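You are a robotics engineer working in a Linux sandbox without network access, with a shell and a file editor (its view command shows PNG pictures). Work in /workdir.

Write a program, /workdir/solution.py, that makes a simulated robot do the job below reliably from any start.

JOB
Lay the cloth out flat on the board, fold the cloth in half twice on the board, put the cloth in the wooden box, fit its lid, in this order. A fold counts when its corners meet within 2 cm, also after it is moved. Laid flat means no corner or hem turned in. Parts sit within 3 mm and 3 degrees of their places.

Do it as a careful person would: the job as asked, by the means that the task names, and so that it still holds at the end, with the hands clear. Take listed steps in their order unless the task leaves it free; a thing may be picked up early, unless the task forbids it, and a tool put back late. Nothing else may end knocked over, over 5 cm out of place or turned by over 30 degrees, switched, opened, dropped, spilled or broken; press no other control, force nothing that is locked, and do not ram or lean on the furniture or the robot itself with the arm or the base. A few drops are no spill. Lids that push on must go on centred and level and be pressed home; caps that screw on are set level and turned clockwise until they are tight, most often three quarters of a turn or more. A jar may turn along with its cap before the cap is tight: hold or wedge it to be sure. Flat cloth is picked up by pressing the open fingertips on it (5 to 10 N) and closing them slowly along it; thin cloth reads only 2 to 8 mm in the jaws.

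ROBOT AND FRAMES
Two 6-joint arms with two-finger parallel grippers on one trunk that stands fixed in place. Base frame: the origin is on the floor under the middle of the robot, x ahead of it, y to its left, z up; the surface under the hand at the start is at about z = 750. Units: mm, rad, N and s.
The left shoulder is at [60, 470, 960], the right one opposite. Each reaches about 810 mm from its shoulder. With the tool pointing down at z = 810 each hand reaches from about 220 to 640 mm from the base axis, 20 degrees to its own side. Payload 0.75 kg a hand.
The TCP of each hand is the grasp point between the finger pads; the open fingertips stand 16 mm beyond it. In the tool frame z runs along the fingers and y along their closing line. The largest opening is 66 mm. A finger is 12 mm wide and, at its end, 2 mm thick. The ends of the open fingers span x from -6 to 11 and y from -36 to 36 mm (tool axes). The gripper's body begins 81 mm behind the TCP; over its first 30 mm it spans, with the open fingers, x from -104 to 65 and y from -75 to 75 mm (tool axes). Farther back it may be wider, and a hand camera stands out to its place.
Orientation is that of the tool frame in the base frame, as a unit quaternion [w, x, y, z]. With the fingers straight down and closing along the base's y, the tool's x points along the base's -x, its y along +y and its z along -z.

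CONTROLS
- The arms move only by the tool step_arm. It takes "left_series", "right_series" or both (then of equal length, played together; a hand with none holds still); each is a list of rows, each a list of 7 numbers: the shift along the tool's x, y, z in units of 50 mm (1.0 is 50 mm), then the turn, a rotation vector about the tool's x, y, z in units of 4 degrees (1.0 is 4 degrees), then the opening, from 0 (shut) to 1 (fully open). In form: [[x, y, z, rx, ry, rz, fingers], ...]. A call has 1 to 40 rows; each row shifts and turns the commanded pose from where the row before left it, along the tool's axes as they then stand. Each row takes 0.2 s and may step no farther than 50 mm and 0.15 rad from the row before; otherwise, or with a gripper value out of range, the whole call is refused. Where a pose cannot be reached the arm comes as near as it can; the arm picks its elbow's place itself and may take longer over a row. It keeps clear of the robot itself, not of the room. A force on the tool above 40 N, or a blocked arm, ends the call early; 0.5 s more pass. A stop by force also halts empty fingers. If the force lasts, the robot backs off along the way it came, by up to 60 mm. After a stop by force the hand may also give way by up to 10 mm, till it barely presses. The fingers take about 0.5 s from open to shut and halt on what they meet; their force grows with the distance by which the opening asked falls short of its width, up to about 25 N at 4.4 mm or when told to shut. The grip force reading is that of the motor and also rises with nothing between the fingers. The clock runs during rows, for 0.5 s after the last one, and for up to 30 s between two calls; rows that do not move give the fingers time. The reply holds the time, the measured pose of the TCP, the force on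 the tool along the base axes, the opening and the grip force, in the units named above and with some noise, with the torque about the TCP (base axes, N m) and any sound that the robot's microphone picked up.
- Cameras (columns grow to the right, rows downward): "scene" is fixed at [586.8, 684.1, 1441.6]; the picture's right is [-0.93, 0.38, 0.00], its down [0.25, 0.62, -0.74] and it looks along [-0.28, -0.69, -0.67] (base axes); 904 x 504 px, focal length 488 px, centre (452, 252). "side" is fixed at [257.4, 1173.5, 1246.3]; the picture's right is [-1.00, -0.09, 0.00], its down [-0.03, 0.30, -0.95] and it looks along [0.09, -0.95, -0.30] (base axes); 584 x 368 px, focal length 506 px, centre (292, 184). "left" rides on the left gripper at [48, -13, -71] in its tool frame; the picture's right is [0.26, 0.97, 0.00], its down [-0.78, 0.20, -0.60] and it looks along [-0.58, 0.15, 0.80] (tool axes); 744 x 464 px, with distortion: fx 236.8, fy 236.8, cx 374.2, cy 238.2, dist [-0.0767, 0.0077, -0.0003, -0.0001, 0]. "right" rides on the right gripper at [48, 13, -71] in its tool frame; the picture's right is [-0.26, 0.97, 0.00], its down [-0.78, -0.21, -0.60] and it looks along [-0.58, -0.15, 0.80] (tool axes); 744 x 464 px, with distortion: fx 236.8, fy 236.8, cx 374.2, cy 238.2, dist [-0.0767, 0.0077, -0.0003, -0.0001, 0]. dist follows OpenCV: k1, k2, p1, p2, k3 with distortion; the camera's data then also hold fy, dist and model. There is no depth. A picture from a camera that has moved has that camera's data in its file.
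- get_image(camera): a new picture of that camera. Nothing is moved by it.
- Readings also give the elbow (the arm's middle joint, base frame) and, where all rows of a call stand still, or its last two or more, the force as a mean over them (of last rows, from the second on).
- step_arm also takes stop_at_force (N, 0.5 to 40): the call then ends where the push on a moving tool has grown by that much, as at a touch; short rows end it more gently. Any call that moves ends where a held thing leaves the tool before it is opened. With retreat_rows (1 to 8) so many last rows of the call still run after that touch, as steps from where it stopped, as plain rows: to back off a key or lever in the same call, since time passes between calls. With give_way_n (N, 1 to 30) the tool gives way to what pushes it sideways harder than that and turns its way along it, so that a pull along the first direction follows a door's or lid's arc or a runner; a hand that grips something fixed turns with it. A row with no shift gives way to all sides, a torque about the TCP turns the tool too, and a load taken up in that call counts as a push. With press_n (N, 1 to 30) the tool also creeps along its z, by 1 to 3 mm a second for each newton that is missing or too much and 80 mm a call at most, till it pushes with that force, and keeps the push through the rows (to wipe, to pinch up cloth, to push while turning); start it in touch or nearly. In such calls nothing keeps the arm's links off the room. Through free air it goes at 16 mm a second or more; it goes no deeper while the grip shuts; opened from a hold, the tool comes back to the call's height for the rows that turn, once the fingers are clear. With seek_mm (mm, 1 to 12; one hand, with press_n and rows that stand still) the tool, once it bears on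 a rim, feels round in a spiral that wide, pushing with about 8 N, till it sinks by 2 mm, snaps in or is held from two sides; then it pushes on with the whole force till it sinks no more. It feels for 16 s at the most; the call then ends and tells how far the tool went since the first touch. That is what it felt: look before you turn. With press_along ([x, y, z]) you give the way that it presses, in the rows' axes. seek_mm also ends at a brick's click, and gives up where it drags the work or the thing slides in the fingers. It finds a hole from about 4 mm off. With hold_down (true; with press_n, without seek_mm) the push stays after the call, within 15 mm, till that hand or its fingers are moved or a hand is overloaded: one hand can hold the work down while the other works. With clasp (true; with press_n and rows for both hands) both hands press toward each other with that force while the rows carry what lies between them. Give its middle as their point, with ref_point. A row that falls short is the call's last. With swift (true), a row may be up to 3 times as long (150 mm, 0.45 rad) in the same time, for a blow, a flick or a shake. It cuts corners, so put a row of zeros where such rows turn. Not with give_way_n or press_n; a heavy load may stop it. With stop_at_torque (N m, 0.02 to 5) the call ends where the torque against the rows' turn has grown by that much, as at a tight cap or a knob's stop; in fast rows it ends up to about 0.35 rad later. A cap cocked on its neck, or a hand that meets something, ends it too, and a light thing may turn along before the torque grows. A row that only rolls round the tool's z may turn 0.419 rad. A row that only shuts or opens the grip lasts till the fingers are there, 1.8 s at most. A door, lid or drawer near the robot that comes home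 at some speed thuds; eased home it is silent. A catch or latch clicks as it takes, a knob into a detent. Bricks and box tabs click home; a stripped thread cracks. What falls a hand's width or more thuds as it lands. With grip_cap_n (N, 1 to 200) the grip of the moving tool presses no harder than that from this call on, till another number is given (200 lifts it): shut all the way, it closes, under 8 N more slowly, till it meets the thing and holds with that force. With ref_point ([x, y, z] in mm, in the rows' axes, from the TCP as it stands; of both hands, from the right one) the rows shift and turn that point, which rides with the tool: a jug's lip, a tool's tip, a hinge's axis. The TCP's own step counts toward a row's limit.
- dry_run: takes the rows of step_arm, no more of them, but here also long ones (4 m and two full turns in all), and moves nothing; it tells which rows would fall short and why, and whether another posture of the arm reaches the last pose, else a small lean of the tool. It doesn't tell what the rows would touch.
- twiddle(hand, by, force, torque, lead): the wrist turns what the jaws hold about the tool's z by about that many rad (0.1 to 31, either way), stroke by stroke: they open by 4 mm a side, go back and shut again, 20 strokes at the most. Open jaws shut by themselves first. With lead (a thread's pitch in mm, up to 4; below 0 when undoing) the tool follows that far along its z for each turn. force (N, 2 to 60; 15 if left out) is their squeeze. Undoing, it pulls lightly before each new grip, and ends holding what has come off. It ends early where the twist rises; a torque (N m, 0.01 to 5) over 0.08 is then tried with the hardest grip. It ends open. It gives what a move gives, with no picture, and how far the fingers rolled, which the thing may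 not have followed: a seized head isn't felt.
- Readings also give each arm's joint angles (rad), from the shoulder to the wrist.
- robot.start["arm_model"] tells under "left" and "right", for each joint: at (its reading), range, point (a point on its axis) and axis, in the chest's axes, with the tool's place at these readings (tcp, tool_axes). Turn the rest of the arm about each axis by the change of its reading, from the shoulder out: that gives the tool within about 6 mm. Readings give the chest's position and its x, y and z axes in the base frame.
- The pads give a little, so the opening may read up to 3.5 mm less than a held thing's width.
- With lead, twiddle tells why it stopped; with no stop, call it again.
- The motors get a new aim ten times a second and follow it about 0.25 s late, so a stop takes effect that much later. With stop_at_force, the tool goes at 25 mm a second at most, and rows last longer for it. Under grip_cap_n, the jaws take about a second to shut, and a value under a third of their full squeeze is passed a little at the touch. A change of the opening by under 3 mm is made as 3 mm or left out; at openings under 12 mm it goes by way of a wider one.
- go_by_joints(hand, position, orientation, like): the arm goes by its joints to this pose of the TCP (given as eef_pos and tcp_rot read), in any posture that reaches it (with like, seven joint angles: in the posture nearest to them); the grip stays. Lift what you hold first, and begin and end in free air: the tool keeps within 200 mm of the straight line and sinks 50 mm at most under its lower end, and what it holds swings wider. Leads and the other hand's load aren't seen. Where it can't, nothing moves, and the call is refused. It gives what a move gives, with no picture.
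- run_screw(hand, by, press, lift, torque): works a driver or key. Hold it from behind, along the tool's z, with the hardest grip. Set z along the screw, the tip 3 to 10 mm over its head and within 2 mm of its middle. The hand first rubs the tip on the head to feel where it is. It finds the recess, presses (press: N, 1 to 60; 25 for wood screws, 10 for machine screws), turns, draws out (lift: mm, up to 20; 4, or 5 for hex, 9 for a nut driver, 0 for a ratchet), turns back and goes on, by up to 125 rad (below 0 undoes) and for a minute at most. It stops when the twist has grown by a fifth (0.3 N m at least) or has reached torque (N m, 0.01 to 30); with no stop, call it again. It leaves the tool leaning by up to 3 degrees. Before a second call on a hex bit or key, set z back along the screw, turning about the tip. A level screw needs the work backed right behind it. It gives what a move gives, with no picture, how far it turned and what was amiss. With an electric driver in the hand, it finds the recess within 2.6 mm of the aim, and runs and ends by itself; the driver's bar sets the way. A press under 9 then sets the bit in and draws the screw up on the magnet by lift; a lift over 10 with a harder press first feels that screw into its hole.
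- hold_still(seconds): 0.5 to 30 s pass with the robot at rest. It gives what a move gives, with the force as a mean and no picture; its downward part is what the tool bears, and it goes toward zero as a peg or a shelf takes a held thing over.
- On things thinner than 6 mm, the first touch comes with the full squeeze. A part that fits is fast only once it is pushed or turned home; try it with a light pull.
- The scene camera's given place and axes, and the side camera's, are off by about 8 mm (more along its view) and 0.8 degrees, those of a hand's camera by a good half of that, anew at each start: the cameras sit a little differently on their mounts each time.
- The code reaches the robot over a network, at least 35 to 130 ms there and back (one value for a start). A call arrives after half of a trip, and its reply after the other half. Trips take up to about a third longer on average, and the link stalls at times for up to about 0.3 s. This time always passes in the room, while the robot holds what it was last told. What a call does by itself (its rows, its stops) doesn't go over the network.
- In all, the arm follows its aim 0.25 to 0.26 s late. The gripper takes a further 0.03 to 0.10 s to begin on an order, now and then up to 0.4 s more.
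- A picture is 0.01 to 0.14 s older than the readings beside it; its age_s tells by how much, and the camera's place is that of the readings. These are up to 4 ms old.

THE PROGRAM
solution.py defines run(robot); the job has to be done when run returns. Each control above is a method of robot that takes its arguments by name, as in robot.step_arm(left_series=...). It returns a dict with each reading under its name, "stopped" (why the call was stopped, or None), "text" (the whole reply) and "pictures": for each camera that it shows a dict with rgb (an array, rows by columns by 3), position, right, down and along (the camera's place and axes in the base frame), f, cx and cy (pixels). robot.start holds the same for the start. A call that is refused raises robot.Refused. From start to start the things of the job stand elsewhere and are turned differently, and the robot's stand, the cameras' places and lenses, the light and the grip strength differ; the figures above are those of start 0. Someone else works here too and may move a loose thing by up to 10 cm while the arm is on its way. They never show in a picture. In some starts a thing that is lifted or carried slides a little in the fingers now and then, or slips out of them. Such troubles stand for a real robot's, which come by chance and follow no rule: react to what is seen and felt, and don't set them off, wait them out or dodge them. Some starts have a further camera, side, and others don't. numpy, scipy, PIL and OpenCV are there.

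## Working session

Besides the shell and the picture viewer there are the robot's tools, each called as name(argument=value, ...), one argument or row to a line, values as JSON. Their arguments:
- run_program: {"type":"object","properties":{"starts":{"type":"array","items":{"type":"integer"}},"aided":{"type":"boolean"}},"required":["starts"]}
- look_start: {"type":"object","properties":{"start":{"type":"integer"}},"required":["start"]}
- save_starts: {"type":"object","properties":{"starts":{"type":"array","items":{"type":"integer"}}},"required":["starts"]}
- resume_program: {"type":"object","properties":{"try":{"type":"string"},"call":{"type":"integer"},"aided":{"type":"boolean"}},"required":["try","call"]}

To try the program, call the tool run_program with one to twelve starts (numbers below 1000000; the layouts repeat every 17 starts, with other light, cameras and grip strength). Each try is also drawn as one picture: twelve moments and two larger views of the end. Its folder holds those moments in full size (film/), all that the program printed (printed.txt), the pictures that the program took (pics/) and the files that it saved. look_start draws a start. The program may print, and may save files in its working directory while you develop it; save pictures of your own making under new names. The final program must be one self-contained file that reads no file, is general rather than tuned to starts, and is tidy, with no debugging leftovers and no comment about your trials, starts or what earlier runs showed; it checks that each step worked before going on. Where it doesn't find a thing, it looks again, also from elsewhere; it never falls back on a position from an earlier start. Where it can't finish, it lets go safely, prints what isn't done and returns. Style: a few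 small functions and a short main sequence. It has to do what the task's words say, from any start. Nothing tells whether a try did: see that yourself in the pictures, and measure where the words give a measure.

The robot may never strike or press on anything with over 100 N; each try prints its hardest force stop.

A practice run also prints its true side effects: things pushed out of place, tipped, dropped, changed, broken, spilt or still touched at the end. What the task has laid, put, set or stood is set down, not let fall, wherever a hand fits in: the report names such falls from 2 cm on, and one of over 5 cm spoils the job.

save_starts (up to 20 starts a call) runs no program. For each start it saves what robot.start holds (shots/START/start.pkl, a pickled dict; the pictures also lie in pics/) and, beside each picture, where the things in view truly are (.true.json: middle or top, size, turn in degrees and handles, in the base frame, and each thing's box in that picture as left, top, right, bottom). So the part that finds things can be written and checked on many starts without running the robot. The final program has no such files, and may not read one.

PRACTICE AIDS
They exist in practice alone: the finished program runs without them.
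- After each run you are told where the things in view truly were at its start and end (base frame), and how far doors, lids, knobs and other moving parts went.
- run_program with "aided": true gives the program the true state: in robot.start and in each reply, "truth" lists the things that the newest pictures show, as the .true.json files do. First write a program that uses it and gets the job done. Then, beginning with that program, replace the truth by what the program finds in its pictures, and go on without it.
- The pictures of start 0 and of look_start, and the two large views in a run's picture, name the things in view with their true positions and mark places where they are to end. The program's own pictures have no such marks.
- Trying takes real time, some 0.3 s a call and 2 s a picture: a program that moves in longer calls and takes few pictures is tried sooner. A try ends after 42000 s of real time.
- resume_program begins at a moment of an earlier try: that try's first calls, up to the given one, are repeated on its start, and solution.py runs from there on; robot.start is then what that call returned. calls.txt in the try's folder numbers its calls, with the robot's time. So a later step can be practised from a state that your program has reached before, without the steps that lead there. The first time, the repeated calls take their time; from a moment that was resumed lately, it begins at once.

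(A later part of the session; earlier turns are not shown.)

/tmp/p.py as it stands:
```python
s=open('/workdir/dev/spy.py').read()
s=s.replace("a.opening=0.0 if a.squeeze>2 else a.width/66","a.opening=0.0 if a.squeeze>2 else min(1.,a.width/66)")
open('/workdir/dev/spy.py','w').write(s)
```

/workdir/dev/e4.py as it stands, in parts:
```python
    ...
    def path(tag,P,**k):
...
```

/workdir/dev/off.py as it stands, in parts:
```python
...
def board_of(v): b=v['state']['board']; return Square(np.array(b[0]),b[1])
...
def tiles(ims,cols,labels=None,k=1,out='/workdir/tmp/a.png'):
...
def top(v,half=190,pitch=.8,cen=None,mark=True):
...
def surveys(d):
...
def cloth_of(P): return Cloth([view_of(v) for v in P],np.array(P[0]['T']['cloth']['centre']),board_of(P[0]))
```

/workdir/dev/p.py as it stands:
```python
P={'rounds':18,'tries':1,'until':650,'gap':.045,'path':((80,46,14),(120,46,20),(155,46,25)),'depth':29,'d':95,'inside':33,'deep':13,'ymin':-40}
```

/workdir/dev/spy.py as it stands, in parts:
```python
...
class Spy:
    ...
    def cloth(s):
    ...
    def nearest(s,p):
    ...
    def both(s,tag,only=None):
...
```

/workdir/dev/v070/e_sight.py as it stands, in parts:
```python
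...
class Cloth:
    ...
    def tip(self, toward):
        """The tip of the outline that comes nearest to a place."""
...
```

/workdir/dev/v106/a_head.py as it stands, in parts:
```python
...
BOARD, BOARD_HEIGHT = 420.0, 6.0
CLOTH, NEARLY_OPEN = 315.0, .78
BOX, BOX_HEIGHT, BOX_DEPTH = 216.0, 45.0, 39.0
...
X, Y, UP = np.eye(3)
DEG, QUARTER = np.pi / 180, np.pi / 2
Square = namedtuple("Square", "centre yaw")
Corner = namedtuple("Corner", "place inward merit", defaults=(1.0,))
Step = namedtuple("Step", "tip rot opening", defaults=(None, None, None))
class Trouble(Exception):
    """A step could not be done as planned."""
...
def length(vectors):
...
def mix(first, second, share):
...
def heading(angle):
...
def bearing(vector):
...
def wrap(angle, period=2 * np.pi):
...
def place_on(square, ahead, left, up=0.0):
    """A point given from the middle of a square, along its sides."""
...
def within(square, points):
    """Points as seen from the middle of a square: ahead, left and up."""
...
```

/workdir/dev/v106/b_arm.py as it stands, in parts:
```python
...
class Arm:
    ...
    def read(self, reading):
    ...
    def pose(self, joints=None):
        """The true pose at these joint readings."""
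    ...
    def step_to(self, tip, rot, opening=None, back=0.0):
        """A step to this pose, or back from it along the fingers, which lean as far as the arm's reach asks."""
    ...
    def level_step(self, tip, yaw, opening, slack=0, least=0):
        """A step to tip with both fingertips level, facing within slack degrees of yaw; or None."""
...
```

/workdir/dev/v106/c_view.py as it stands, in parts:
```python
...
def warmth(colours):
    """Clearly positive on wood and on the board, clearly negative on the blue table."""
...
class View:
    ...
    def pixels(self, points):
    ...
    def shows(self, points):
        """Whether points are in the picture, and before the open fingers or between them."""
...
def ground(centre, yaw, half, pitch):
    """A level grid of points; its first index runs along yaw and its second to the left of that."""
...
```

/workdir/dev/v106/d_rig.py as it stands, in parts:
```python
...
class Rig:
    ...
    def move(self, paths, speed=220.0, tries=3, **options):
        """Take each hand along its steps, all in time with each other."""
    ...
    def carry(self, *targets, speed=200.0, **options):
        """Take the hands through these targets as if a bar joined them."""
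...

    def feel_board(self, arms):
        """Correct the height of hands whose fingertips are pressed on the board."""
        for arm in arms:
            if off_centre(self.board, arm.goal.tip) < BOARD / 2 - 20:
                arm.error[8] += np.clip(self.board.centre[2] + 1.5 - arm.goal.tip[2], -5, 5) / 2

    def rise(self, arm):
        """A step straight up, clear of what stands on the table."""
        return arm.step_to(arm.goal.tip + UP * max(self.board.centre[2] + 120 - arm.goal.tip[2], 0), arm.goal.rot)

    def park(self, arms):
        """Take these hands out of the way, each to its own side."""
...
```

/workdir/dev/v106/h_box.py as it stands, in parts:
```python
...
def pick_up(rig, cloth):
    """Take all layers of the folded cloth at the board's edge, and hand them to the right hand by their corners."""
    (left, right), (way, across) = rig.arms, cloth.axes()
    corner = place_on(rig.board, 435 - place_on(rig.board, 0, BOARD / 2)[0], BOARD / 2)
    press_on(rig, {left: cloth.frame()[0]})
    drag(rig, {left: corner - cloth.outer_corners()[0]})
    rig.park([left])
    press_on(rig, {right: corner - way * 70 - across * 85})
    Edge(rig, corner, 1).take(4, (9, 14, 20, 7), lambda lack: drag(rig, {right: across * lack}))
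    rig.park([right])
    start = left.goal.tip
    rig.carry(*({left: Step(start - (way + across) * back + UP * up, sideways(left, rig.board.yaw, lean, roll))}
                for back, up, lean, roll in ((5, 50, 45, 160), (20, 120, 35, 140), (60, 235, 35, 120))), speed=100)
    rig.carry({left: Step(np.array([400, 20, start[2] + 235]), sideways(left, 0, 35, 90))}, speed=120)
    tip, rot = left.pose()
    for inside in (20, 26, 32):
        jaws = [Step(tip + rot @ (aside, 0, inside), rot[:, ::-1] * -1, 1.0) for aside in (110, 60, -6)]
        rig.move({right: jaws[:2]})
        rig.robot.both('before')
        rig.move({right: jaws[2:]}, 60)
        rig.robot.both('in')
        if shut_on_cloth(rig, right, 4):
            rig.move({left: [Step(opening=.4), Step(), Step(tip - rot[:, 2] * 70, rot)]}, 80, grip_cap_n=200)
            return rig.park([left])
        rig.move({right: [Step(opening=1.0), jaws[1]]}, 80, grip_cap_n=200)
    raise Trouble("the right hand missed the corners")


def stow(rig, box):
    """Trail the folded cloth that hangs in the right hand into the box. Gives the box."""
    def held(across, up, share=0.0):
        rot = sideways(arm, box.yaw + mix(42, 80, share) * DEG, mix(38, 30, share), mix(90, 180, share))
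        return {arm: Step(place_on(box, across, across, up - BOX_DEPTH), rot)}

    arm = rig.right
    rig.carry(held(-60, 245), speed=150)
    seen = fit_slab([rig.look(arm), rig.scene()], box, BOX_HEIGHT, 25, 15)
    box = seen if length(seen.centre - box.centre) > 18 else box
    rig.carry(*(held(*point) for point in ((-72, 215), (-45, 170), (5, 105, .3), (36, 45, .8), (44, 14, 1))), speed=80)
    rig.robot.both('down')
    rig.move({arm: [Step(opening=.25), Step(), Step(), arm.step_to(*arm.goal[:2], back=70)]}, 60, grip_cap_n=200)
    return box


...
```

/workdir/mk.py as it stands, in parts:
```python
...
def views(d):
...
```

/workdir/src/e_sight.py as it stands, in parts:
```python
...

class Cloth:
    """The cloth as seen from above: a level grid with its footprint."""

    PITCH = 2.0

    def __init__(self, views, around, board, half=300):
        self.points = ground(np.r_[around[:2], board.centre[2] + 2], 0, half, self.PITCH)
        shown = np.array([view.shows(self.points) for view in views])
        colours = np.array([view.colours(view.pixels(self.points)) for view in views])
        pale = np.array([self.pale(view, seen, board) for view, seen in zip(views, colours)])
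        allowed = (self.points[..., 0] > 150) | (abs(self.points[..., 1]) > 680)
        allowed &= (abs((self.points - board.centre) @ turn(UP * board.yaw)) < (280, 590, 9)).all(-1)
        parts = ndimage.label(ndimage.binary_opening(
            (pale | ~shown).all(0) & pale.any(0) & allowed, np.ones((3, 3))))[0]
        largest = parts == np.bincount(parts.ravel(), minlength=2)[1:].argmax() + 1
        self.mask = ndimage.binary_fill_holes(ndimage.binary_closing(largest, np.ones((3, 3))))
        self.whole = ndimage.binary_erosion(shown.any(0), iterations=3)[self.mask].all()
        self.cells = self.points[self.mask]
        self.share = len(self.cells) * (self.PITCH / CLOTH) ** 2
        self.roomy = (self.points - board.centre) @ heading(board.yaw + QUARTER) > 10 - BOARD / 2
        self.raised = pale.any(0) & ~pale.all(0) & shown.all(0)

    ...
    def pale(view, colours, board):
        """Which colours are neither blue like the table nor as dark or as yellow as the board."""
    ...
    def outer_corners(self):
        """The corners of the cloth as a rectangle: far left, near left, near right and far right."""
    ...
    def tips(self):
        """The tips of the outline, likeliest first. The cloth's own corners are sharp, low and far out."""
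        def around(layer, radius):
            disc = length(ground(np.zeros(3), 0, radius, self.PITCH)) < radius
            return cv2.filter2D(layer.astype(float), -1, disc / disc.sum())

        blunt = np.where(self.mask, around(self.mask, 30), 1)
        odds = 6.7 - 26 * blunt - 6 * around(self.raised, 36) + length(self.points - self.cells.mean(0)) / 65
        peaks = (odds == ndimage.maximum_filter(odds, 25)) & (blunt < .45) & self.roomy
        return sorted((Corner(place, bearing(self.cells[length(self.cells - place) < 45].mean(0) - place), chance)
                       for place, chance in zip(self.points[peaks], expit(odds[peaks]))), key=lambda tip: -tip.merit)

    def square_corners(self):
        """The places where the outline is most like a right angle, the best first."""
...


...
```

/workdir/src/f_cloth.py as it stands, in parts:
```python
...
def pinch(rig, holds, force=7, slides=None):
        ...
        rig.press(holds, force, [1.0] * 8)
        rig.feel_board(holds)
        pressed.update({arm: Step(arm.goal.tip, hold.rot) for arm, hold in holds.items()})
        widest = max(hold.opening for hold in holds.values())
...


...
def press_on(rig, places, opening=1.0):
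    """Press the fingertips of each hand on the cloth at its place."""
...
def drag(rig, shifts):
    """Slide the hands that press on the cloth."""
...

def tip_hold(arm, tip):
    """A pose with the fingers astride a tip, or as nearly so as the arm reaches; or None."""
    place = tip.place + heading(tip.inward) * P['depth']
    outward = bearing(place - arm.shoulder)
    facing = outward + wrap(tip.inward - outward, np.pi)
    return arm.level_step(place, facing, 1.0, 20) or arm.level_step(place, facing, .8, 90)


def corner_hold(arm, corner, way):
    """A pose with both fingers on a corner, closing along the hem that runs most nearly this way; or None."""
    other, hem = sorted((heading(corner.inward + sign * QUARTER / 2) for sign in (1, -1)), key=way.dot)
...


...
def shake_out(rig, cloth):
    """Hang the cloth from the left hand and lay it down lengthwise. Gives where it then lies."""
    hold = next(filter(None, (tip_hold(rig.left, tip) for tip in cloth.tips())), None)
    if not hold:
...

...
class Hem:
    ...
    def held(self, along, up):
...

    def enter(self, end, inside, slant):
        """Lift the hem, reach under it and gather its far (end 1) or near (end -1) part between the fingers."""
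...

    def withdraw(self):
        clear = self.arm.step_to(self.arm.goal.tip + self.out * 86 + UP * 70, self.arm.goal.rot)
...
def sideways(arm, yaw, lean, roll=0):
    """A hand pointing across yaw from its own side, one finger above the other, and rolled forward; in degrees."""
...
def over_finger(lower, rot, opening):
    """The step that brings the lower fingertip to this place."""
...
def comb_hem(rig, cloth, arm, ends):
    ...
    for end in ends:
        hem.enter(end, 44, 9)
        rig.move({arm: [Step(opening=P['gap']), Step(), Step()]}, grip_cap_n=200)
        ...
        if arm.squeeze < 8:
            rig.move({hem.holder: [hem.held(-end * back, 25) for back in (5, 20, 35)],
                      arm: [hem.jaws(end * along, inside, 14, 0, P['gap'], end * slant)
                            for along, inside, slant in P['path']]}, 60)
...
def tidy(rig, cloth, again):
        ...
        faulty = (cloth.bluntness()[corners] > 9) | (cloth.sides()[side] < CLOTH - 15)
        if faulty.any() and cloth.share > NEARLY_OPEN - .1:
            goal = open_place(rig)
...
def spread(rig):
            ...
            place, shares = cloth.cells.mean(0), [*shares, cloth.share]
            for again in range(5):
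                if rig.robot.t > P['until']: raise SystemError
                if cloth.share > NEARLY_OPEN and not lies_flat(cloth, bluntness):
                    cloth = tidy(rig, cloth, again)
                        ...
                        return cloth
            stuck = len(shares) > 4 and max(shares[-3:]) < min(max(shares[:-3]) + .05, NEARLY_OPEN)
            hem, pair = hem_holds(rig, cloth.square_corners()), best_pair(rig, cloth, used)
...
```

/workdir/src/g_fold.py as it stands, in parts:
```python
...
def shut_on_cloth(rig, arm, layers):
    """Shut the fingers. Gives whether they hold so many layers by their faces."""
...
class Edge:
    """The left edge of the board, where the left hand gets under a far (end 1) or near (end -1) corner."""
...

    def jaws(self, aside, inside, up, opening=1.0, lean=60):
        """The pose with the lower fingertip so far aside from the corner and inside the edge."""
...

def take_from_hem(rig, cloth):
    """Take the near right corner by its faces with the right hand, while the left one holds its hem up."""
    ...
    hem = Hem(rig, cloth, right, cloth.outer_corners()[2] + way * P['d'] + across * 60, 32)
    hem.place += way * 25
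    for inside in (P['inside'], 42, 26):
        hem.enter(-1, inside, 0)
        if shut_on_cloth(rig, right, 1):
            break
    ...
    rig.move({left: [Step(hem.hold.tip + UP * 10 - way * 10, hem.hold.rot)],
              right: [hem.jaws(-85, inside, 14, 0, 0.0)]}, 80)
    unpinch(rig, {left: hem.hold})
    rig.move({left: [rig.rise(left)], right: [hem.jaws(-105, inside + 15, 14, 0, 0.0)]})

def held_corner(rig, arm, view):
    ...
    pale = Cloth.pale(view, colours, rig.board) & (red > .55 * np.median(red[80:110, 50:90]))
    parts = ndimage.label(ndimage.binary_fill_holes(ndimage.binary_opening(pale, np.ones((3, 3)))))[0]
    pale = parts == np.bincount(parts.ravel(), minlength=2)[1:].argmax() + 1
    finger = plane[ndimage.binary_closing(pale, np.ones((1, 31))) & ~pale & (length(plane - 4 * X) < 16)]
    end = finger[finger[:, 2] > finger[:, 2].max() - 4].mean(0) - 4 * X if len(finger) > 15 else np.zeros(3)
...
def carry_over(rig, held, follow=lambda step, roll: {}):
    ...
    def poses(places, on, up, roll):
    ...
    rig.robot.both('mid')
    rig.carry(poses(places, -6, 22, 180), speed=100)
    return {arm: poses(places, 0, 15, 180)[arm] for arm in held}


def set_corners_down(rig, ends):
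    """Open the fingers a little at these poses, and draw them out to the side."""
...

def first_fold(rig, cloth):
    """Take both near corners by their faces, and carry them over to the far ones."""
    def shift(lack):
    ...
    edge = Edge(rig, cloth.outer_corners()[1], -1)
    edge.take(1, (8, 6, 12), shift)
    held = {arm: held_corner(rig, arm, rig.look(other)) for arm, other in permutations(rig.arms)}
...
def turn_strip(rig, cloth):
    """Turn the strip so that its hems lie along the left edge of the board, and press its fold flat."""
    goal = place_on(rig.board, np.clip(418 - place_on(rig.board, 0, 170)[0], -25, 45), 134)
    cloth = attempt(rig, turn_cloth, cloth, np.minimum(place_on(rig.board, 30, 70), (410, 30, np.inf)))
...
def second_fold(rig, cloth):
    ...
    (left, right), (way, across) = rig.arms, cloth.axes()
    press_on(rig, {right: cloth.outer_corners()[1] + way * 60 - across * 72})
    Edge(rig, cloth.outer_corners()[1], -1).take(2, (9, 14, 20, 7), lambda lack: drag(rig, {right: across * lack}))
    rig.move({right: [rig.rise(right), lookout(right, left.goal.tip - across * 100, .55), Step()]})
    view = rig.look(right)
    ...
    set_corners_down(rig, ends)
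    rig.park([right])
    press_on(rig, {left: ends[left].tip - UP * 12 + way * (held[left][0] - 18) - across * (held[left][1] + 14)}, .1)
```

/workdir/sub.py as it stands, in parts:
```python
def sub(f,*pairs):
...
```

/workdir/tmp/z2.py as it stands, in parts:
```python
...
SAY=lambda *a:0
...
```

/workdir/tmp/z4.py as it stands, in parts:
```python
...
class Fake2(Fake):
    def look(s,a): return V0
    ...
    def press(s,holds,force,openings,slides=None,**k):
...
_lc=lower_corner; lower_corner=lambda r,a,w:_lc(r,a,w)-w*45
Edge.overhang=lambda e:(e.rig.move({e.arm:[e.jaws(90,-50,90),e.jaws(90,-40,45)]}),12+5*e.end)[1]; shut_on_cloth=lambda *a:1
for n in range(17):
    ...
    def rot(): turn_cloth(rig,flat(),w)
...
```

View /workdir/tmp/a.png

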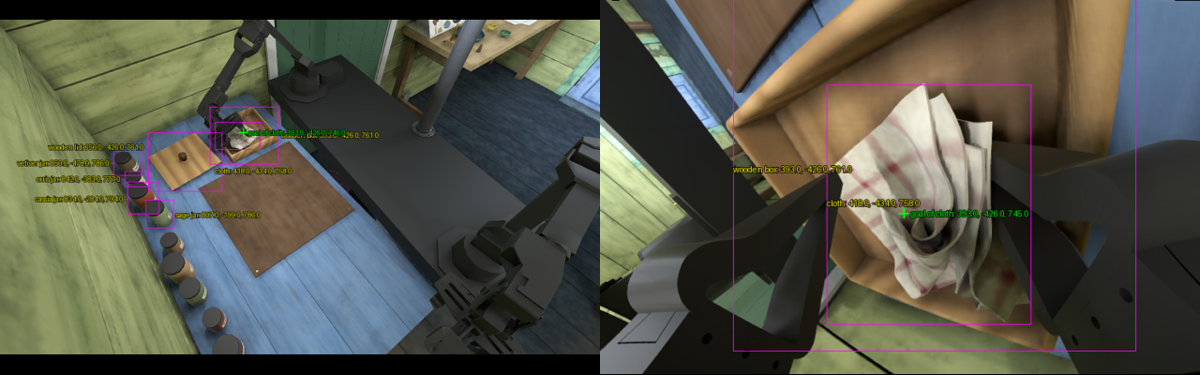

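```bash
cd /workdir && python3 - <<'E'
exec(open('/workdir/dev/off.py').read())
for s in (1,5,8,10,12,15):
    V=list(mk.views(f'107_start{s}')); v=V[-1]; T=v['T']; B=board_of(v)
    fit=[l.split('[')[2].split(']')[0] for l in open(f'/workdir/runs/107_start{s}/printed.txt') if ' fit ' in l][:2]
    v0=[u for u in V if 'wooden box' in u['T']][0]['T']
    d=B.centre-T['board']['top']
    print(s,'board err',d,'box err',np.array(fit[0].split(),float)-v0['cloth box']['top']-UP*39-d,'lid err',(np.array(fit[1].split(),float)-v0['wooden lid']['centre']-d)[:2],round(float(fit[1].split()[2])-B.centre[2]-8,1),'err8',[round(u['state']['err'][a][8],1) for a in('left','right') for u in (V[0],v)])
E
grep -A2 -E "^49[2-6] " runs/107_start12/log.txt | grep -E "cloth|r \[" | cut -c1-200;  grep -E "gripped|check|in box" runs/107_start12/printed.txt | tail -5| sed -E 's/real=[0-9]+ //; s/ open.*//' | cut -c1-220
```

```text
1 board err [ 2.5 -0.8 -0.4] box err [-2.3 -0.6 -4.3] lid err [-0.9 -1. ] -5.1 err8 [-3.6, -6.9, 4.9, 1.7]
5 board err [-1.8 -4.5 -1.7] box err [-2.5  0.2 -7.8] lid err [0.3 0.7] -6.5 err8 [-3.5, -6.2, 3.6, -2.1]
8 board err [-3.7  2.  -0.7] box err [-0.2 -0.4 -7.3] lid err [-0.1  1.7] -7.9 err8 [-3.1, -4.2, 3.4, -1.7]
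10 board err [ 0.9 -0.9  0.2] box err [-1.  -0.7 -0.2] lid err [-0.5  0.6] 0.7 err8 [0.4, 0.2, -0.7, 0.9]
12 board err [-4.8 -0.2 -2.6] box err [-1.  -2.  -7.7] lid err [-0.8 -1.1] -10.2 err8 [-2.6, -4.3, 2.8, -4.3]
15 board err [ 0.3 -6.8  0.3] box err [-1.6  0.1 -5.8] lid err [-2.7  1. ] -7.9 err8 [-5.5, -10.3, 4.6, 1.5]
     r [ 374.3 -392.   753.1] e=[3.  0.7 1.4] F=[-4.8, -2.1, 4.1] w=4.7 g=11.1 lean=-0 tilt=-29.6 face=-95
     cloth [[392, -361, 772], [392, -365, 775], [387, -352, 761], [376, -367, 765]] open=0.22 top=798.0
     r [ 408.  -396.3  814.5] e=[ 1.8 -0.5  2.2] F=[1.3, 0.1, -5.8] w=16.4 g=0.0 lean=-0 tilt=-29.2 face=-95
     cloth [[405, -363, 762], [403, -366, 763], [394, -354, 755], [380, -363, 774]] open=0.23 top=797.0
     r [ 331.5 -440.8 1005.1] e=[ 0.3 -0.6 -1.6] F=[6.0, 1.5, 2.6] w=63.5 g=0.0 lean=-0 tilt=-0.0 face=60
#433 t=806.2 check 157.5 157.5 [ 7.  0. -6.  1.] 0.25 OFF [4, 6, 7, 10, 13, 17] [[520, 132, 753], [522, 125, 754], [513, 140, 753], [517, 138, 753]]
#451 t=845.2 gripped 0.0 22.8 [[15, -16, 0], [15, -3, 1], [-4, 8, 1], [0, 6, 0]] [[437, 129, 753], [438, 119, 762], [418, 111, 772], [422, 113, 771]]
#472 t=872.4 gripped 4.3 12.1 [[2, 3, -10], [5, 4, -8], [-6, 2, -18], [-6, 4, -9]] [[422, 125, 774], [425, 123, 773], [412, 131, 778], [413, 122, 774]]
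#486 t=897.0 gripped 4.7 11.3 [[35, 3, -16], [31, 2, -16], [42, 4, 0], [28, -1, 1]] [[408, 24, 1019], [407, 22, 1015], [409, 42, 1015], [403, 35, 1003]]
#501 t=929.6 in box 0.23 108.0 [158. 147. 158. 141.] OFF [3, 15, 17, 25, 25, 27] [[405, -363, 762], [403, -366, 763], [394, -354, 755], [380, -363, 774]]
```

```bash
cd /workdir && for s in 1 5 7 8 10 12 15; do echo -n "$s: "; grep "at edge" runs/107_start$s/printed.txt | sed -E 's/.*at edge \[ *[-0-9.]+ +([-0-9.]+) +([-0-9.]+) *\].*/\1,\2/' | tr '\n' ' '; echo; done; grep -A1 -E "take/press" runs/107_start8/log.txt | grep " l \[" | sed -E 's/ w=.*//' | head -8; python3 tmp/e1.py 107 1,5,7,15 second_fold 2 | cut -c1-120
```

```text
1: 2.3,-5.4 2.2,-5. 1.7,-4.7 3.,-3. 3.6,-3.7 3.4,-3.8 2.9,-3.8 
5: 3.7,-4. 3.5,-4. 4.6,-4.6 4.,-3.7 3.2,-4.7 -0.7,-3.7 -1.,-3.2 -0.9,-3.7 
7: 4.,-3.1 4.4,-3. 3.8,-2.4 4.2,-1.9 3.6,-2.5 
8: 0.7,-0.4 1.8,-0.7 -2.9,-1.7 -3.4,-1.4 -3.6,-1.7 -3.4,-1.2 
10: 3.5,-1.3 3.9,-1.4 -1.1,-1.8 -1.3,-1.2 -2.,-1.2 -1.4,-0.9 
12: 4.,-2.6 5.6,-2.6 1.3,-1.2 -0.3,-1.3 
15: -3.3,-3.4 -2.6,-3.9 -2.8,-3.2 0.6,-2.6 1.4,-2.5 1.6,-2.8 
     l [281.2 199.1 758. ] e=[ 4.8 -1.4 -3.9] F=[-2.1, 0.9, 3.9]
     l [284.5 175.1 757.5] e=[  3.2 -24.   -0.5] F=[-1.9, 15.2, 9.2]
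     l [283.1 200.7 759.2] e=[ 1.8 -1.2 -2.7] F=[-1.2, 1.2, 4.1]
     l [290.5 176.5 757.2] e=[  7.4 -24.1  -2. ] F=[-2.9, 13.3, 9.1]
     l [421.5 209.1 756.3] e=[ 2.8 -1.6 -5.6] F=[-5.5, 2.7, 5.7]
     l [425.5 183.4 756.2] e=[  4.  -25.7  -0.1] F=[-8.3, 8.9, 10.5]
     l [423.6 215.6 757.3] e=[ 2.6 -0.2 -4.6] F=[-4.5, 1.4, 3.7]
     l [426.5 183.1 756.4] e=[  2.9 -32.5  -0.9] F=[-6.3, 6.0, 5.1]
1 316 1.8 [[-24, 6, 1], [-19, 5, 8]] -> [[-16, -22, 22], [-4, -16, 24]]
1 336 3.0 [[-12, 14, 16], [-18, 6, 17]] -> [[-9, -12, 28], [-23, -4, 29]]
5 289 1.8 [[-25, 0, 13], [-27, -1, 14]] -> [[-26, -18, 30], [-18, -13, 33]]
5 303 0.0 [[-19, 5, 14], [-17, 6, 15]] -> [[-15, -27, 24], [-9, -25, 35]]
7 231 0.0 [[-23, 6, 0], [-18, 6, 9]] -> [[-9, -28, 32], [-7, -36, 29]]
7 242 0.0 [[-23, 7, 0], [-18, 6, 11]] -> [[-15, -20, 23], [-16, -27, 20]]
15 308 1.5 [[-28, 6, 3], [-25, 6, 6]] -> [[-28, 7, 4], [-25, -11, 19]]
15 327 2.4 [[-25, 12, 6], [-19, 7, 12]] -> [[-13, -4, 29], [-14, -12, 24]]
```

```bash
cd /workdir
python3 - <<'E'
from sub import sub
sub('src/d_rig.py',('    def feel_board(','    def rise('),'')
sub('src/a_head.py','"place inward merit", defaults=(1.0,)','"place inward merit broad", defaults=(True,)')
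sub('src/e_sight.py',('        return sorted((Corner(place, bearing(self.cells[length','    def square_corners'),'''        tips = [Corner(place, bearing(self.cells[length(self.cells - place) < 45].mean(0) - place), chance, broad)
                for place, chance, broad in zip(self.points[peaks], expit(odds[peaks]), blunt[peaks] > P['broad'])]
        return sorted(tips, key=lambda tip: -tip.merit)

''',
('        parts = ndimage.label(ndimage.binary_opening(\n','        self.whole'),'''        largest = largest_part(ndimage.binary_opening((pale | ~shown).all(0) & pale.any(0) & allowed, np.ones((3, 3))))
        self.mask = ndimage.binary_fill_holes(ndimage.binary_closing(largest, np.ones((3, 3))))
''','class Cloth:','''def largest_part(mask):
    parts = ndimage.label(mask)[0]
    return parts == np.bincount(parts.ravel(), minlength=2)[1:].argmax() + 1


class Cloth:''')
sub('src/f_cloth.py','        rig.feel_board(holds)\n','',
('def tip_hold(arm, tip):','def corner_hold'),'''def tip_hold(arm, tip):
    """A pose with the fingers astride a narrow tip, or on a broad one to take its top layer alone; or None."""
    depth, opening = (38, .64) if tip.broad else (P['depth'], 1.0)
    place = tip.place + heading(tip.inward) * depth
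    outward = bearing(place - arm.shoulder)
    facing = outward + wrap(tip.inward - outward, np.pi)
    return arm.level_step(place, facing, opening, 20) or arm.level_step(place, facing, min(opening, .8), 90)


''',
"(tip_hold(rig.left, tip) for tip in cloth.tips())","(tip_hold(rig.left, tip._replace(broad=False)) for tip in cloth.tips())",
('    def enter(self, end, inside, slant):','    def withdraw'),'''    def enter(self, start, stop, inside, slant):
        """Lift the hem, reach under it at start, and gather it between the fingers on the way along it to stop."""
        rig, arm, holder, jaws, end = self.rig, self.arm, self.holder, self.jaws, np.sign(stop)
        rig.move({holder: [self.held(0, 60)]})
        rig.move({arm: [jaws(start, -40, up, 40 * end, .8) for up in (100, 25)]})
        rig.robot.both(('tent',), [arm])
        rig.move({arm: [jaws(start, -25, 10, 40 * end, .8), Step(), jaws(start, inside - 10, 8, 40 * end, .8)]}, 80)
        rig.move({holder: [self.held(0, 48), self.held(0, 36)],
                  arm: [jaws((start + stop) / 2, inside - 4, 13, 25 * end, .55, slant * end / 2),
                        jaws(stop, inside, 17, 10 * end, .2, slant * end)]}, 60)

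''',"hem.enter(end, 44, 9)","hem.enter(10 * end, 50 * end, 44, 9)",
"hem.held(-end * back, 25)","hem.held(-end * back, 27)","hem.jaws(end * along, inside, 14, 0,","hem.jaws(end * along, inside, 16, 0,",
"                if cloth.share > NEARLY_OPEN and not lies_flat","                if cloth.share > enough and not lies_flat",
"            for again in range(5):","            enough = NEARLY_OPEN - .11 * (sum(share > .6 for share in shares) > 2)\n            for again in range(5):",
"cloth.share > NEARLY_OPEN - .1:","cloth.share > .65:",
"min(max(shares[:-3]) + .05, NEARLY_OPEN)","min(max(shares[:-3]) + .05, enough)")
sub('src/g_fold.py',
('    def jaws(self, aside, inside, up, opening=1.0, lean=60):','def take_from_hem'),'''    def jaws(self, aside, inside, up, opening=1.0, lean=62):
        """The pose with the lower fingertip so far aside from the corner and inside the edge."""
        lower = place_on(self.rig.board, self.ahead - self.end * aside, BOARD / 2 - inside, up)
        return over_finger(lower, sideways(self.arm, self.rig.board.yaw, lean, 90 + 90 * self.end), opening)

    def overhang(self):
        """Look from beside the board. Notes where the corner is, and gives how far the hem beside it juts out."""
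        rig, arm, board = self.rig, self.arm, self.rig.board
        rig.move({arm: [rig.rise(arm), self.jaws(50, -50, 90), self.jaws(50, -40, 38 + 11 * self.end), Step(), Step()]})
        view, points = rig.look(arm), ground(place_on(board, self.ahead, BOARD / 2), board.yaw, 60, 1.5)
        colours, cells = view.colours(view.pixels(points)), within(board, points) - Y * BOARD / 2
        jutting = (cells[..., 1] > 3) & (warmth(colours) > 0) & (colours[..., 0] > 80) & view.shows(points)
        cells = cells[largest_part(ndimage.binary_opening(jutting | Cloth.pale(view, colours, board), np.ones((4, 4))))]
        if len(cells) < 200:
            raise Trouble("the left hand does not see its corner")
        self.ahead = cells[(cells @ (Y + X * self.end)).argmax(), 0]
        return cells[abs(cells[:, 0] - self.ahead + self.end * 20) < 6, 1].max(initial=-60)

    def take(self, layers, aside, shift):
        """Get all layers between the fingers. Several are stiff enough to be shifted on up the lower finger."""
        rig, arm, jaws = self.rig, self.arm, self.jaws
        for wanted in (8, 6, 12) if layers == 1 else (4, 0, 8):
            for rest in range(4, -1, -1):
                overhang = self.overhang()
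                SAY('lack', round(wanted - overhang), rig.robot.nearest(place_on(rig.board, self.ahead, BOARD / 2 + overhang)))
                if -3 * layers < overhang - wanted < 6 or not rest:
                    break
                shift(wanted - overhang)
            rig.move({arm: [jaws(aside, -17 - max(overhang, 0), up) for up in (15, 0)]}, 100)
            rig.press({arm: arm.goal}, 2, [1.0] * 6)
            rig.press({arm: arm.goal}, 2, [1.0] * 8, {arm: (jaws(aside, 4, 0).tip - arm.goal.tip) * (X + Y) / 8})
            if layers > 1:
                shift(P['deep'] - overhang)
            reached = (self.ahead - within(rig.board, arm.goal.tip)[0]) * self.end
            rig.robot.both(('at edge', arm.pose()[0] - jaws(0, 0, -6).tip), [arm])
            rig.move({arm: [jaws(reached, *point) for point in ((-1, 6), (0, 12), (2, 14, .6, 58), (3, 16, .15, 54))]}, 50)
            if shut_on_cloth(rig, arm, layers):
                return
            rig.move({arm: [jaws(reached, inside, 10, .6, 58) for inside in (0, -55)]}, 60, grip_cap_n=200)
        raise Trouble("the left hand missed its corner")

    def take_layers(self, layers, aside):
        """Take a corner of the folded cloth, which the right hand shifts."""
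        rig, across = self.rig, heading(self.rig.board.yaw + QUARTER)
        place = place_on(rig.board, self.ahead - self.end * 60, BOARD / 2 - 62)
        press_on(rig, {rig.right: place - across * max(place[1] + .65 * place[0] - 345, 0)})
        self.take(layers, aside, lambda far: drag(rig, {rig.right: across * far}))


''',
('    hem.place += way * 25\n','        if shut_on_cloth(rig, right, 1)'),'''    for start in (3, -10, 15):
        hem.enter(start, -25, 33, 0)
''',"hem.jaws(-85, inside, 14","hem.jaws(-60, 33, 16","hem.jaws(-105, inside + 15, 14","hem.jaws(-80, 48, 16",
('    parts = ndimage.label(ndimage.binary_fill_holes','    finger = plane'),'    pale = largest_part(ndimage.binary_fill_holes(ndimage.binary_opening(pale, np.ones((3, 3)))))\n',
"edge.take(1, (8, 6, 12), shift)","edge.take(1, 18, shift)",
('    press_on(rig, {right: cloth.outer_corners()[1] + way * 60','    rig.move({right: [rig.rise(right), lookout'),"    Edge(rig, cloth.outer_corners()[1], -1).take_layers(2, 18)\n",
"poses(places, -6, 22, 180)","poses(places, -6, 24, 180)","poses(places, 0, 15, 180)","poses(places, 0, 16, 180)",
"-25, 45), 134)","-25, 45), 138)")
sub('src/h_box.py',
('    rig.park([left])\n    press_on(rig, {right: corner','    rig.park([right])\n    start'),"    rig.park([left])\n    Edge(rig, corner, 1).take_layers(4, 44)\n",
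"435 - place_on","P['xp'] - place_on",
('    for inside in (20, 26, 32):','        rig.move({right: jaws[:2]})'),'''    for beside, inside in ((19, 2), (12, 13), (0, 22)):
        jaws = [Step(tip + rot @ (aside, 0, inside), rot[:, ::-1] * -1, 1.0) for aside in (120, 75, beside)]
''',
('        rot = sideways(arm, box.yaw + mix(42','    arm = rig.right\n    rig.carry(held(-60'),'''        rot = sideways(arm, box.yaw + mix(42, 80, share) * DEG, mix(38, 44, share), mix(90, 180, share))
        return {arm: Step(place_on(box, across, across, up - BOX_DEPTH), rot)}

''',"(36, 45, .8), (44, 14, 1))","(36, 58, .8), (42, 30, 1))",
('    rig.move({arm: [Step(opening=.25), Step(), Step(), arm.step_to(*arm.goal[:2], back=70)]}','    return box\n'),'''    let_slip(rig, {arm: arm.goal}, ((20, 10), (45, 35), (50, 80)))
''')
sub('src/g_fold.py',('def set_corners_down(rig, ends):','def first_fold'),'''def let_slip(rig, ends, path=((25, 1), (50, 10), (55, 70))):
    """Lift the upper fingers at these poses, and draw the hands back and up along a path."""
    rig.move({arm: [end] for arm, end in ends.items()}, 40)
    rig.robot.both(('laid', [arm.pose()[0] - end.tip for arm, end in ends.items()]))
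    ends = {arm: over_finger(end.tip - UP * 2, end.rot, .5) for arm, end in ends.items()}
    rig.move({arm: [end, Step()] for arm, end in ends.items()}, 30, grip_cap_n=200)
    rig.move({arm: [arm.step_to(end.tip - heading(bearing(end.rot[:, 2])) * back + UP * up, end.rot)
                    for back, up in path] for arm, end in ends.items()}, 60)


''')
E
sed -i 's/set_corners_down/let_slip/' src/g_fold.py; sed -i "/rig.robot.both('down')/d" src/h_box.py
echo "P={'rounds':18,'tries':1,'until':650,'gap':.045,'path':((80,46,14),(120,46,20),(155,46,25)),'depth':27,'d':98,'deep':26,'ymin':-40,'broad':.235,'xp':410}" > dev/p.py; cat dev/e40.py; sed -i "s/'mid',/'mid','tent',/" pz
sed -i 's/,12+5\*e.end)\[1\]/,5)[1]/' tmp/z4.py; python tmp/z4.py 2>&1 | sed -E 's/(DO|flat\?) [^U]*$//' | grep -vE "^(lack|lower|bit|lid)[^U]*$" | grep -E 'UNRE|one|two|three|comb|rot|s[012]|Err' | cut -c1-200 | head -20
cat > tmp/q4.py <<'E'
exec(open('/workdir/dev/off.py').read()); exec(open('/workdir/dev/p.py').read())
ims=[]
for s in (0,11,2):
  for Q in surveys(f'107_start{s}')[2:16:2]:
    C=cloth_of(Q); cen=C.cells.mean(0); im=top(Q[0],230,3,cen,mark=False); f=lambda x:tuple(int(k) for k in (((x-cen)[:2]+230)/3)[::-1])
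    for t in C.tips()[:4]: cv2.circle(im,f(t.place),3,(0,0,255) if t.broad else (255,0,0),-1)
    ims.append(im)
tiles(ims,7)
E
python3 tmp/q4.py
```

```text
def run(robot):
    spy=Spy(robot); rig=attach(spy,Rig(spy))
    try:
        box=Square(place_on(rig.board,-91,-350,39),rig.board.yaw); box=fit_slab(look_down(rig,box.centre),box,BOX_HEIGHT,25,70)
        pick_up(rig,check_fold(rig,place_on(rig.board,30,130),CLOTH/2,CLOTH/2))
        box=stow(rig,box)
        cloth=Cloth(look_down(rig,box.centre),box.centre,rig.board,200)
        SAY('in box',round(cloth.share,2),off_centre(box,cloth.cells).max().round(),rig.robot.offsets())
    except Exception: import traceback; spy.say(traceback.format_exc()[-400:])
    print(' '*3000)
```

View /workdir/tmp/a.png

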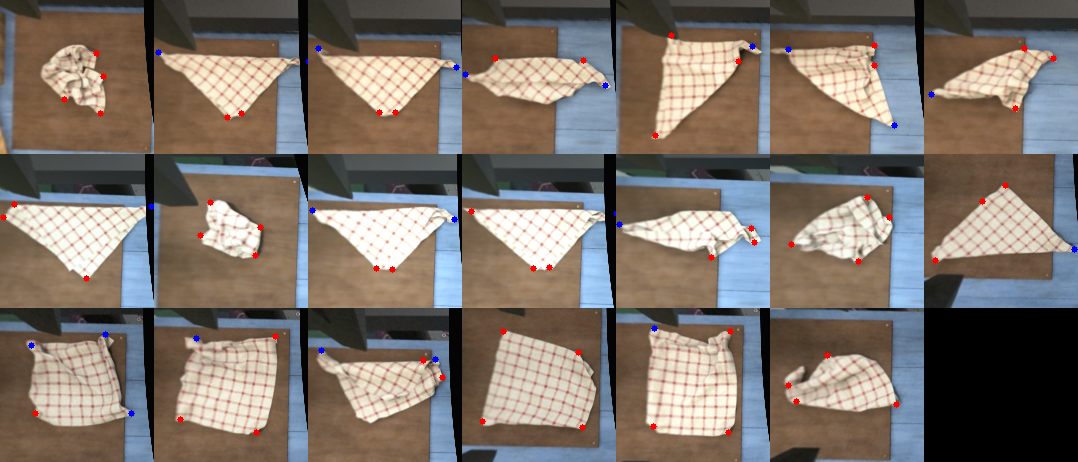

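```bash
cd /workdir && ./mk.py dev/p.py+dev/e40.py 097_start2/373
```

```text
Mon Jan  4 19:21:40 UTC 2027
```

resume_program(
  try="097_start2",
  call=373,
  aided=true,
)

```text
start 2: the program ran to its end; ended at 814 s after 68 calls; force stops 0; side effects: paste cloth is still touched; picture: runs/108_start2/film.png
truly, at the start (base frame, mm): cloth middle [427.0, 351.0, 755.0], its own corners [[405.0, 417.0, 734.0], [342.0, 364.0, 741.0], [535.0, 308.0, 734.0], [442.0, 409.0, 734.0]], 22% lying open; board top [421.0, -32.0, 739.0], turned -91.0 degrees; cloth box top [324.0, -381.0, 739.0], turned -91.0 degrees; wooden lid middle [600.0, -383.0, 755.0], turned -117.0 degrees; wooden box middle [324.0, -381.0, 755.0], turned -91.0 degrees
truly, at the end (base frame, mm): cloth middle [402.0, 14.0, 922.0], its own corners [[427.0, 27.0, 1005.0], [413.0, -27.0, 1016.0], [421.0, 9.0, 1013.0], [428.0, 13.0, 1007.0]], 8% lying open; board top [421.0, -32.0, 739.0], turned -91.0 degrees; cloth box top [324.0, -381.0, 739.0], turned -91.0 degrees; wooden lid middle [600.0, -383.0, 755.0], turned -117.0 degrees; wooden box middle [324.0, -381.0, 755.0], turned -91.0 degrees
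```

```bash
cd /workdir; ./pt | cut -c1-230
```

```text
#381 fit [ 0.1 -0.1 -0. -0. ] 258 [ 326.6 -381. 773.7] -1.1 [[537,179,740],[550,168,754],[540,177,742],[542,173,741]] open=0.26 top=764.0
#385 check 157.5 157.5 [ 2. 5. -10. 3] 0.25 OFF [4,4,7,16,18,22] [[537,179,740],[550,168,754],[540,177,742],[542,173,741]] open=0.26 top=764.0
#395 lack 4 [-5. 2. -1] [[394,177,740],[406,167,756],[398,175,743],[399,171,742]] open=0.25 top=761.0
#400 at edge [-40.6 2.6 0.8] [[401,202,738],[413,191,757],[406,200,742],[407,196,741]] open=0.25 top=761.0
#404 gripped 4.2 10.5 [[38,-23,-14],[55,16,-4],[57,5,-10],[48,-14,-12]] [[391,197,753],[407,165,780],[409,177,775],[401,190,760]] open=0.23 top=781.0
#412 before [4.2,[400,20,987],66.1,[ 398,-43,1027]] [[431,17,1012],[416,-24,1018],[428,-5,1021],[430,1,1017]] open=0.08 top=1021.0
#416 in [4.2,[400,20,987],66.1,[400,2,995]] [[431,17,1012],[418,-23,1018],[429,3,1017],[432,11,1011]] open=0.08 top=1018.0
#418 gripped 3.8 10.9 [[18,26,17],[-1,0,-36],[15,1,-5],[14,26,9]] [[428,26,1006],[401,-29,1020],[403,6,1016],[428,17,1007]] open=0.08 top=1021.0
#423 before [4.2,[400,21,986],65.7,[ 399,-50,1021]] [[431,22,1009],[416,-25,1017],[425,9,1016],[431,13,1011]] open=0.08 top=1018.0
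#427 in [4.2,[400,21,986],65.7,[402,1,984]] [[431,23,1009],[416,-24,1017],[424,10,1015],[431,14,1010]] open=0.08 top=1018.0
#429 gripped 8.4 12.3 [[27,22,13],[6,-2,-42],[24,6,-10],[24,20,9]] [[426,28,1004],[400,-30,1018],[409,7,1015],[424,23,1003]] open=0.08 top=1019.0
#434 before [4.2,[401,20,987],66.1,[ 401,-56,1012]] [[429,25,1008],[413,-26,1017],[424,9,1016],[432,11,1010]] open=0.08 top=1018.0
#438 in [4.2,[401,20,987],66.1,[401,8,967]] [[429,26,1007],[413,-26,1017],[424,9,1016],[431,13,1009]] open=0.08 top=1018.0
#440 gripped 6.8 21.2 [[37,13,1],[18,-6,-58],[29,8,-24],[30,12,-3]] [[415,30,1002],[395,-30,1020],[410,4,1010],[414,22,999]] open=0.08 top=1020.0
#441 Traceback most recent call last:
 File "solution.py",line 1548,in run
 pick_uprig,check_foldrig,place_onrig.board,30,130,CLOTH/2,CLOTH/2
 ~~~~~~~^^^^^^^^^^^^^^^^^^^^^^^^^^^^^^^^^^^^^^^^^^^^^^^^^^^^^^^^^^^^^^^^
 File "solution.py",line 1347,in pick_up
 raise Trouble"the right hand missed the corners"
<run_path>.Trouble: the right hand missed the corners
 [[427,27,1005],[413,-27,1016],[421,9,1013],[428,13,1007]] open=0.08 top=1016.0
l374 r377 r379 r381 l384 r385 l395 l400 l404 l410 r411 s412 l414 r415 s416 r418 l421 r422 s423 l425 r426 s427 r429 l432 r433 s434 l436 r437 s438 r440 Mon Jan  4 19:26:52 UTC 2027
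```

```bash
cd /workdir && python3 tmp/v8.py 108_start2 395,400,404,410,411,415 150 20 620 380 .8 3
```

```text
(no output)
```

View /workdir/tmp/a.png

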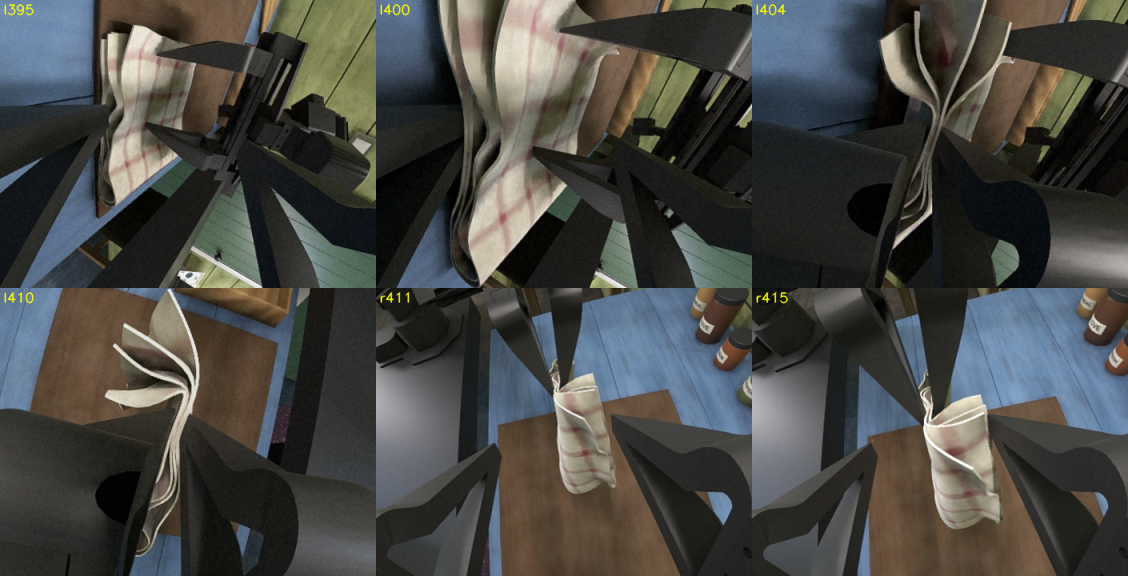

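```bash
cd /workdir; sed -i 's/take_layers(4, 44)/take_layers(4, 22)/; s/((19, 2), (12, 13), (0, 22))/((-2, 18), (-8, 24), (-14, 30))/' src/h_box.py; ./mk.py dev/p.py+dev/e40.py 097_start2/373
```

```text
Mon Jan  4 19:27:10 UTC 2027
```

resume_program(
  try="097_start2",
  call=373,
  aided=true,
)

```text
start 2: the program ran to its end; ended at 867 s after 97 calls; force stops 0; side effects: none; picture: runs/109_start2/film.png
truly, at the start (base frame, mm): cloth middle [427.0, 351.0, 755.0], its own corners [[405.0, 417.0, 734.0], [342.0, 364.0, 741.0], [535.0, 308.0, 734.0], [442.0, 409.0, 734.0]], 22% lying open; board top [421.0, -32.0, 739.0], turned -91.0 degrees; cloth box top [324.0, -381.0, 739.0], turned -91.0 degrees; wooden lid middle [600.0, -383.0, 755.0], turned -117.0 degrees; wooden box middle [324.0, -381.0, 755.0], turned -91.0 degrees
truly, at the end (base frame, mm): cloth middle [340.0, -371.0, 745.0], its own corners [[421.0, -298.0, 740.0], [409.0, -308.0, 753.0], [416.0, -307.0, 747.0], [421.0, -303.0, 743.0]], 26% lying open; board top [421.0, -32.0, 739.0], turned -91.0 degrees; cloth box top [324.0, -381.0, 739.0], turned -91.0 degrees; wooden lid middle [600.0, -383.0, 755.0], turned -117.0 degrees; wooden box middle [324.0, -381.0, 755.0], turned -91.0 degrees
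```

```bash
cd /workdir && ./pt | sed 's/ open=.*//' | cut -c1-230
```

```text
#381 fit [ 0.1 -0.1 0.2 0. ] 261 [ 326.6 -381. 774.3] -1.0 [[537,179,740],[550,168,754],[540,177,742],[542,173,741]]
#385 check 157.5 157.5 [ 3. 5. -10. 3] 0.25 OFF [4,4,7,16,18,22] [[537,179,740],[550,168,754],[540,177,742],[542,173,741]]
#395 lack 4 [-4. -0. -1] [[392,179,740],[404,168,756],[396,177,743],[397,173,742]]
#400 at edge [-17.3 2.4 0.9] [[400,202,744],[412,192,756],[405,201,747],[405,197,744]]
#404 gripped 1.9 10.7 [[21,3,5],[26,23,1],[29,13,-2],[26,5,7]] [[393,166,762],[397,157,780],[401,166,774],[398,163,762]]
#407 lack 4 [ 4. -2. -19] [[397,201,749],[408,187,769],[406,187,766],[400,176,758]]
#415 at edge [-16.8 3.3 2.6] [[396,193,734],[409,195,761],[406,202,754],[402,201,752]]
going on from the pose as read: it found no way there; nothing moved
#418 gripped 3.4 10.5 [[10,-42,-19],[20,2,-9],[18,1,-11],[13,0,-12]] [[395,207,734],[403,172,764],[402,174,764],[397,176,764]]
#421 lack -26 [-4. 5. 5] [[395,208,734],[407,196,755],[405,199,754],[399,203,745]]
#426 lack -1 [-3. 2. -1] [[389,186,740],[401,173,754],[398,176,753],[394,180,742]]
#434 at edge [-18. 1.4 1.4] [[396,198,744],[406,187,755],[404,190,754],[400,194,746]]
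going on from the pose as read: it found no way there; nothing moved
#437 gripped 4.2 12.0 [[26,0,-10],[35,8,-3],[36,4,-8],[31,0,-10]] [[392,175,763],[401,164,766],[402,170,766],[397,175,764]]
#445 before [4.2,[395,16,981],66.1,[ 393,-57,1007]] [[403,2,1009],[390,-8,1007],[399,-7,1012],[400,0,1011]]
#449 in [4.2,[395,16,981],66.1,[394,6,962]] [[403,2,1009],[390,-8,1007],[399,-7,1012],[400,0,1011]]
#451 gripped 4.2 10.7 [[30,6,-28],[22,-1,-37],[27,0,-38],[29,3,-31]] [[402,2,1009],[393,-10,1008],[394,-8,1012],[399,-1,1010]]
#456 fit [-0.1 -0.1 -0.7 -0.1] 137 [ 325.2 -384.7 772.9] -1.6 [[264,-431,1021],[267,-446,1023],[265,-443,1026],[263,-436,1023]]
#460 'laid',[[1. ,0.3,1.1]] [4.2,[ 370,-339,766]] [[401,-316,790],[399,-323,802],[400,-319,802],[399,-316,795]]
#468 in box 0.26 99.0 OFF [5,7,9,12,16,20] [[421,-298,740],[409,-308,753],[416,-307,747],[421,-303,743]]
l374 r377 r379 r381 l384 r385 l395 l400 l404 l407 l415 l418 l421 l426 l434 l437 l443 r444 s445 l447 r448 s449 r451 r455 s456 r459 s460 r464 r466 r468 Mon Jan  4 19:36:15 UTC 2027
```

```bash
cd /workdir && grep -A2 -E "^(39[6-9]|40[1-3]) " runs/109_start2/log.txt | grep -vE "cloth \[|^--|TEXT" | cut -c1-150; python3 tmp/v8.py 109_start2 400,404,434,437,459,466 150 20 620 380 .8 3
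```

```text
396  pick_up/take_layers/take t=750.1 
     l [370.8 180.3 765.8] e=[ 3.7 -0.8  1.9] F=[-3.4, 1.0, 3.4] w=65.0 g=0.0 lean=-1 tilt=62.1 face=177
397  pick_up/take_layers/take/press t=751.9 
     l [370.5 180.4 760.1] e=[ 3.5 -0.7 -3.9] F=[-4.6, 1.4, 3.0] w=65.0 g=0.0 lean=-1 tilt=62.1 face=177
398  pick_up/take_layers/take/press t=754.1 
     l [370.8 165.5 758.9] e=[  0.2 -14.9  -1.2] F=[-4.3, 7.2, 6.7] w=65.0 g=0.0 lean=-1 tilt=62.3 face=178
399  pick_up/take_layers/take/<lambda>/drag/press t=755.7 
     r [359.8 147.  740.7] e=[ 8.3 23.7 -1.8] F=[-7.2, -13.4, 8.1] w=65.7 g=0.1 lean=31 tilt=-0.8 face=90
     NEAR 28
401 go_by_joints pick_up/take_layers/take/anchor t=756.6 
     l [371.4 166.1 758.9] e=[0.6 0.6 0. ] F=[-1.1, -0.2, -2.7] w=64.6 g=0.1 lean=-1 tilt=62.3 face=178
     NEAR 29
402  pick_up/take_layers/take t=758.9 
     l [372.8 173.2 757.8] e=[ 1.9 -0.5  2.9] F=[-0.5, 0.9, 0.4] w=10.3 g=0.0 lean=-1 tilt=53.8 face=178
     NEAR 25
403  pick_up/take_layers/take/shut_on_cloth t=760.5 
     l [373.  173.4 757.5] e=[ 2.1 -0.3  2.6] F=[-1.8, 1.6, 0.2] w=1.9 g=10.7 lean=-1 tilt=53.7 face=178
     NEAR 25
```

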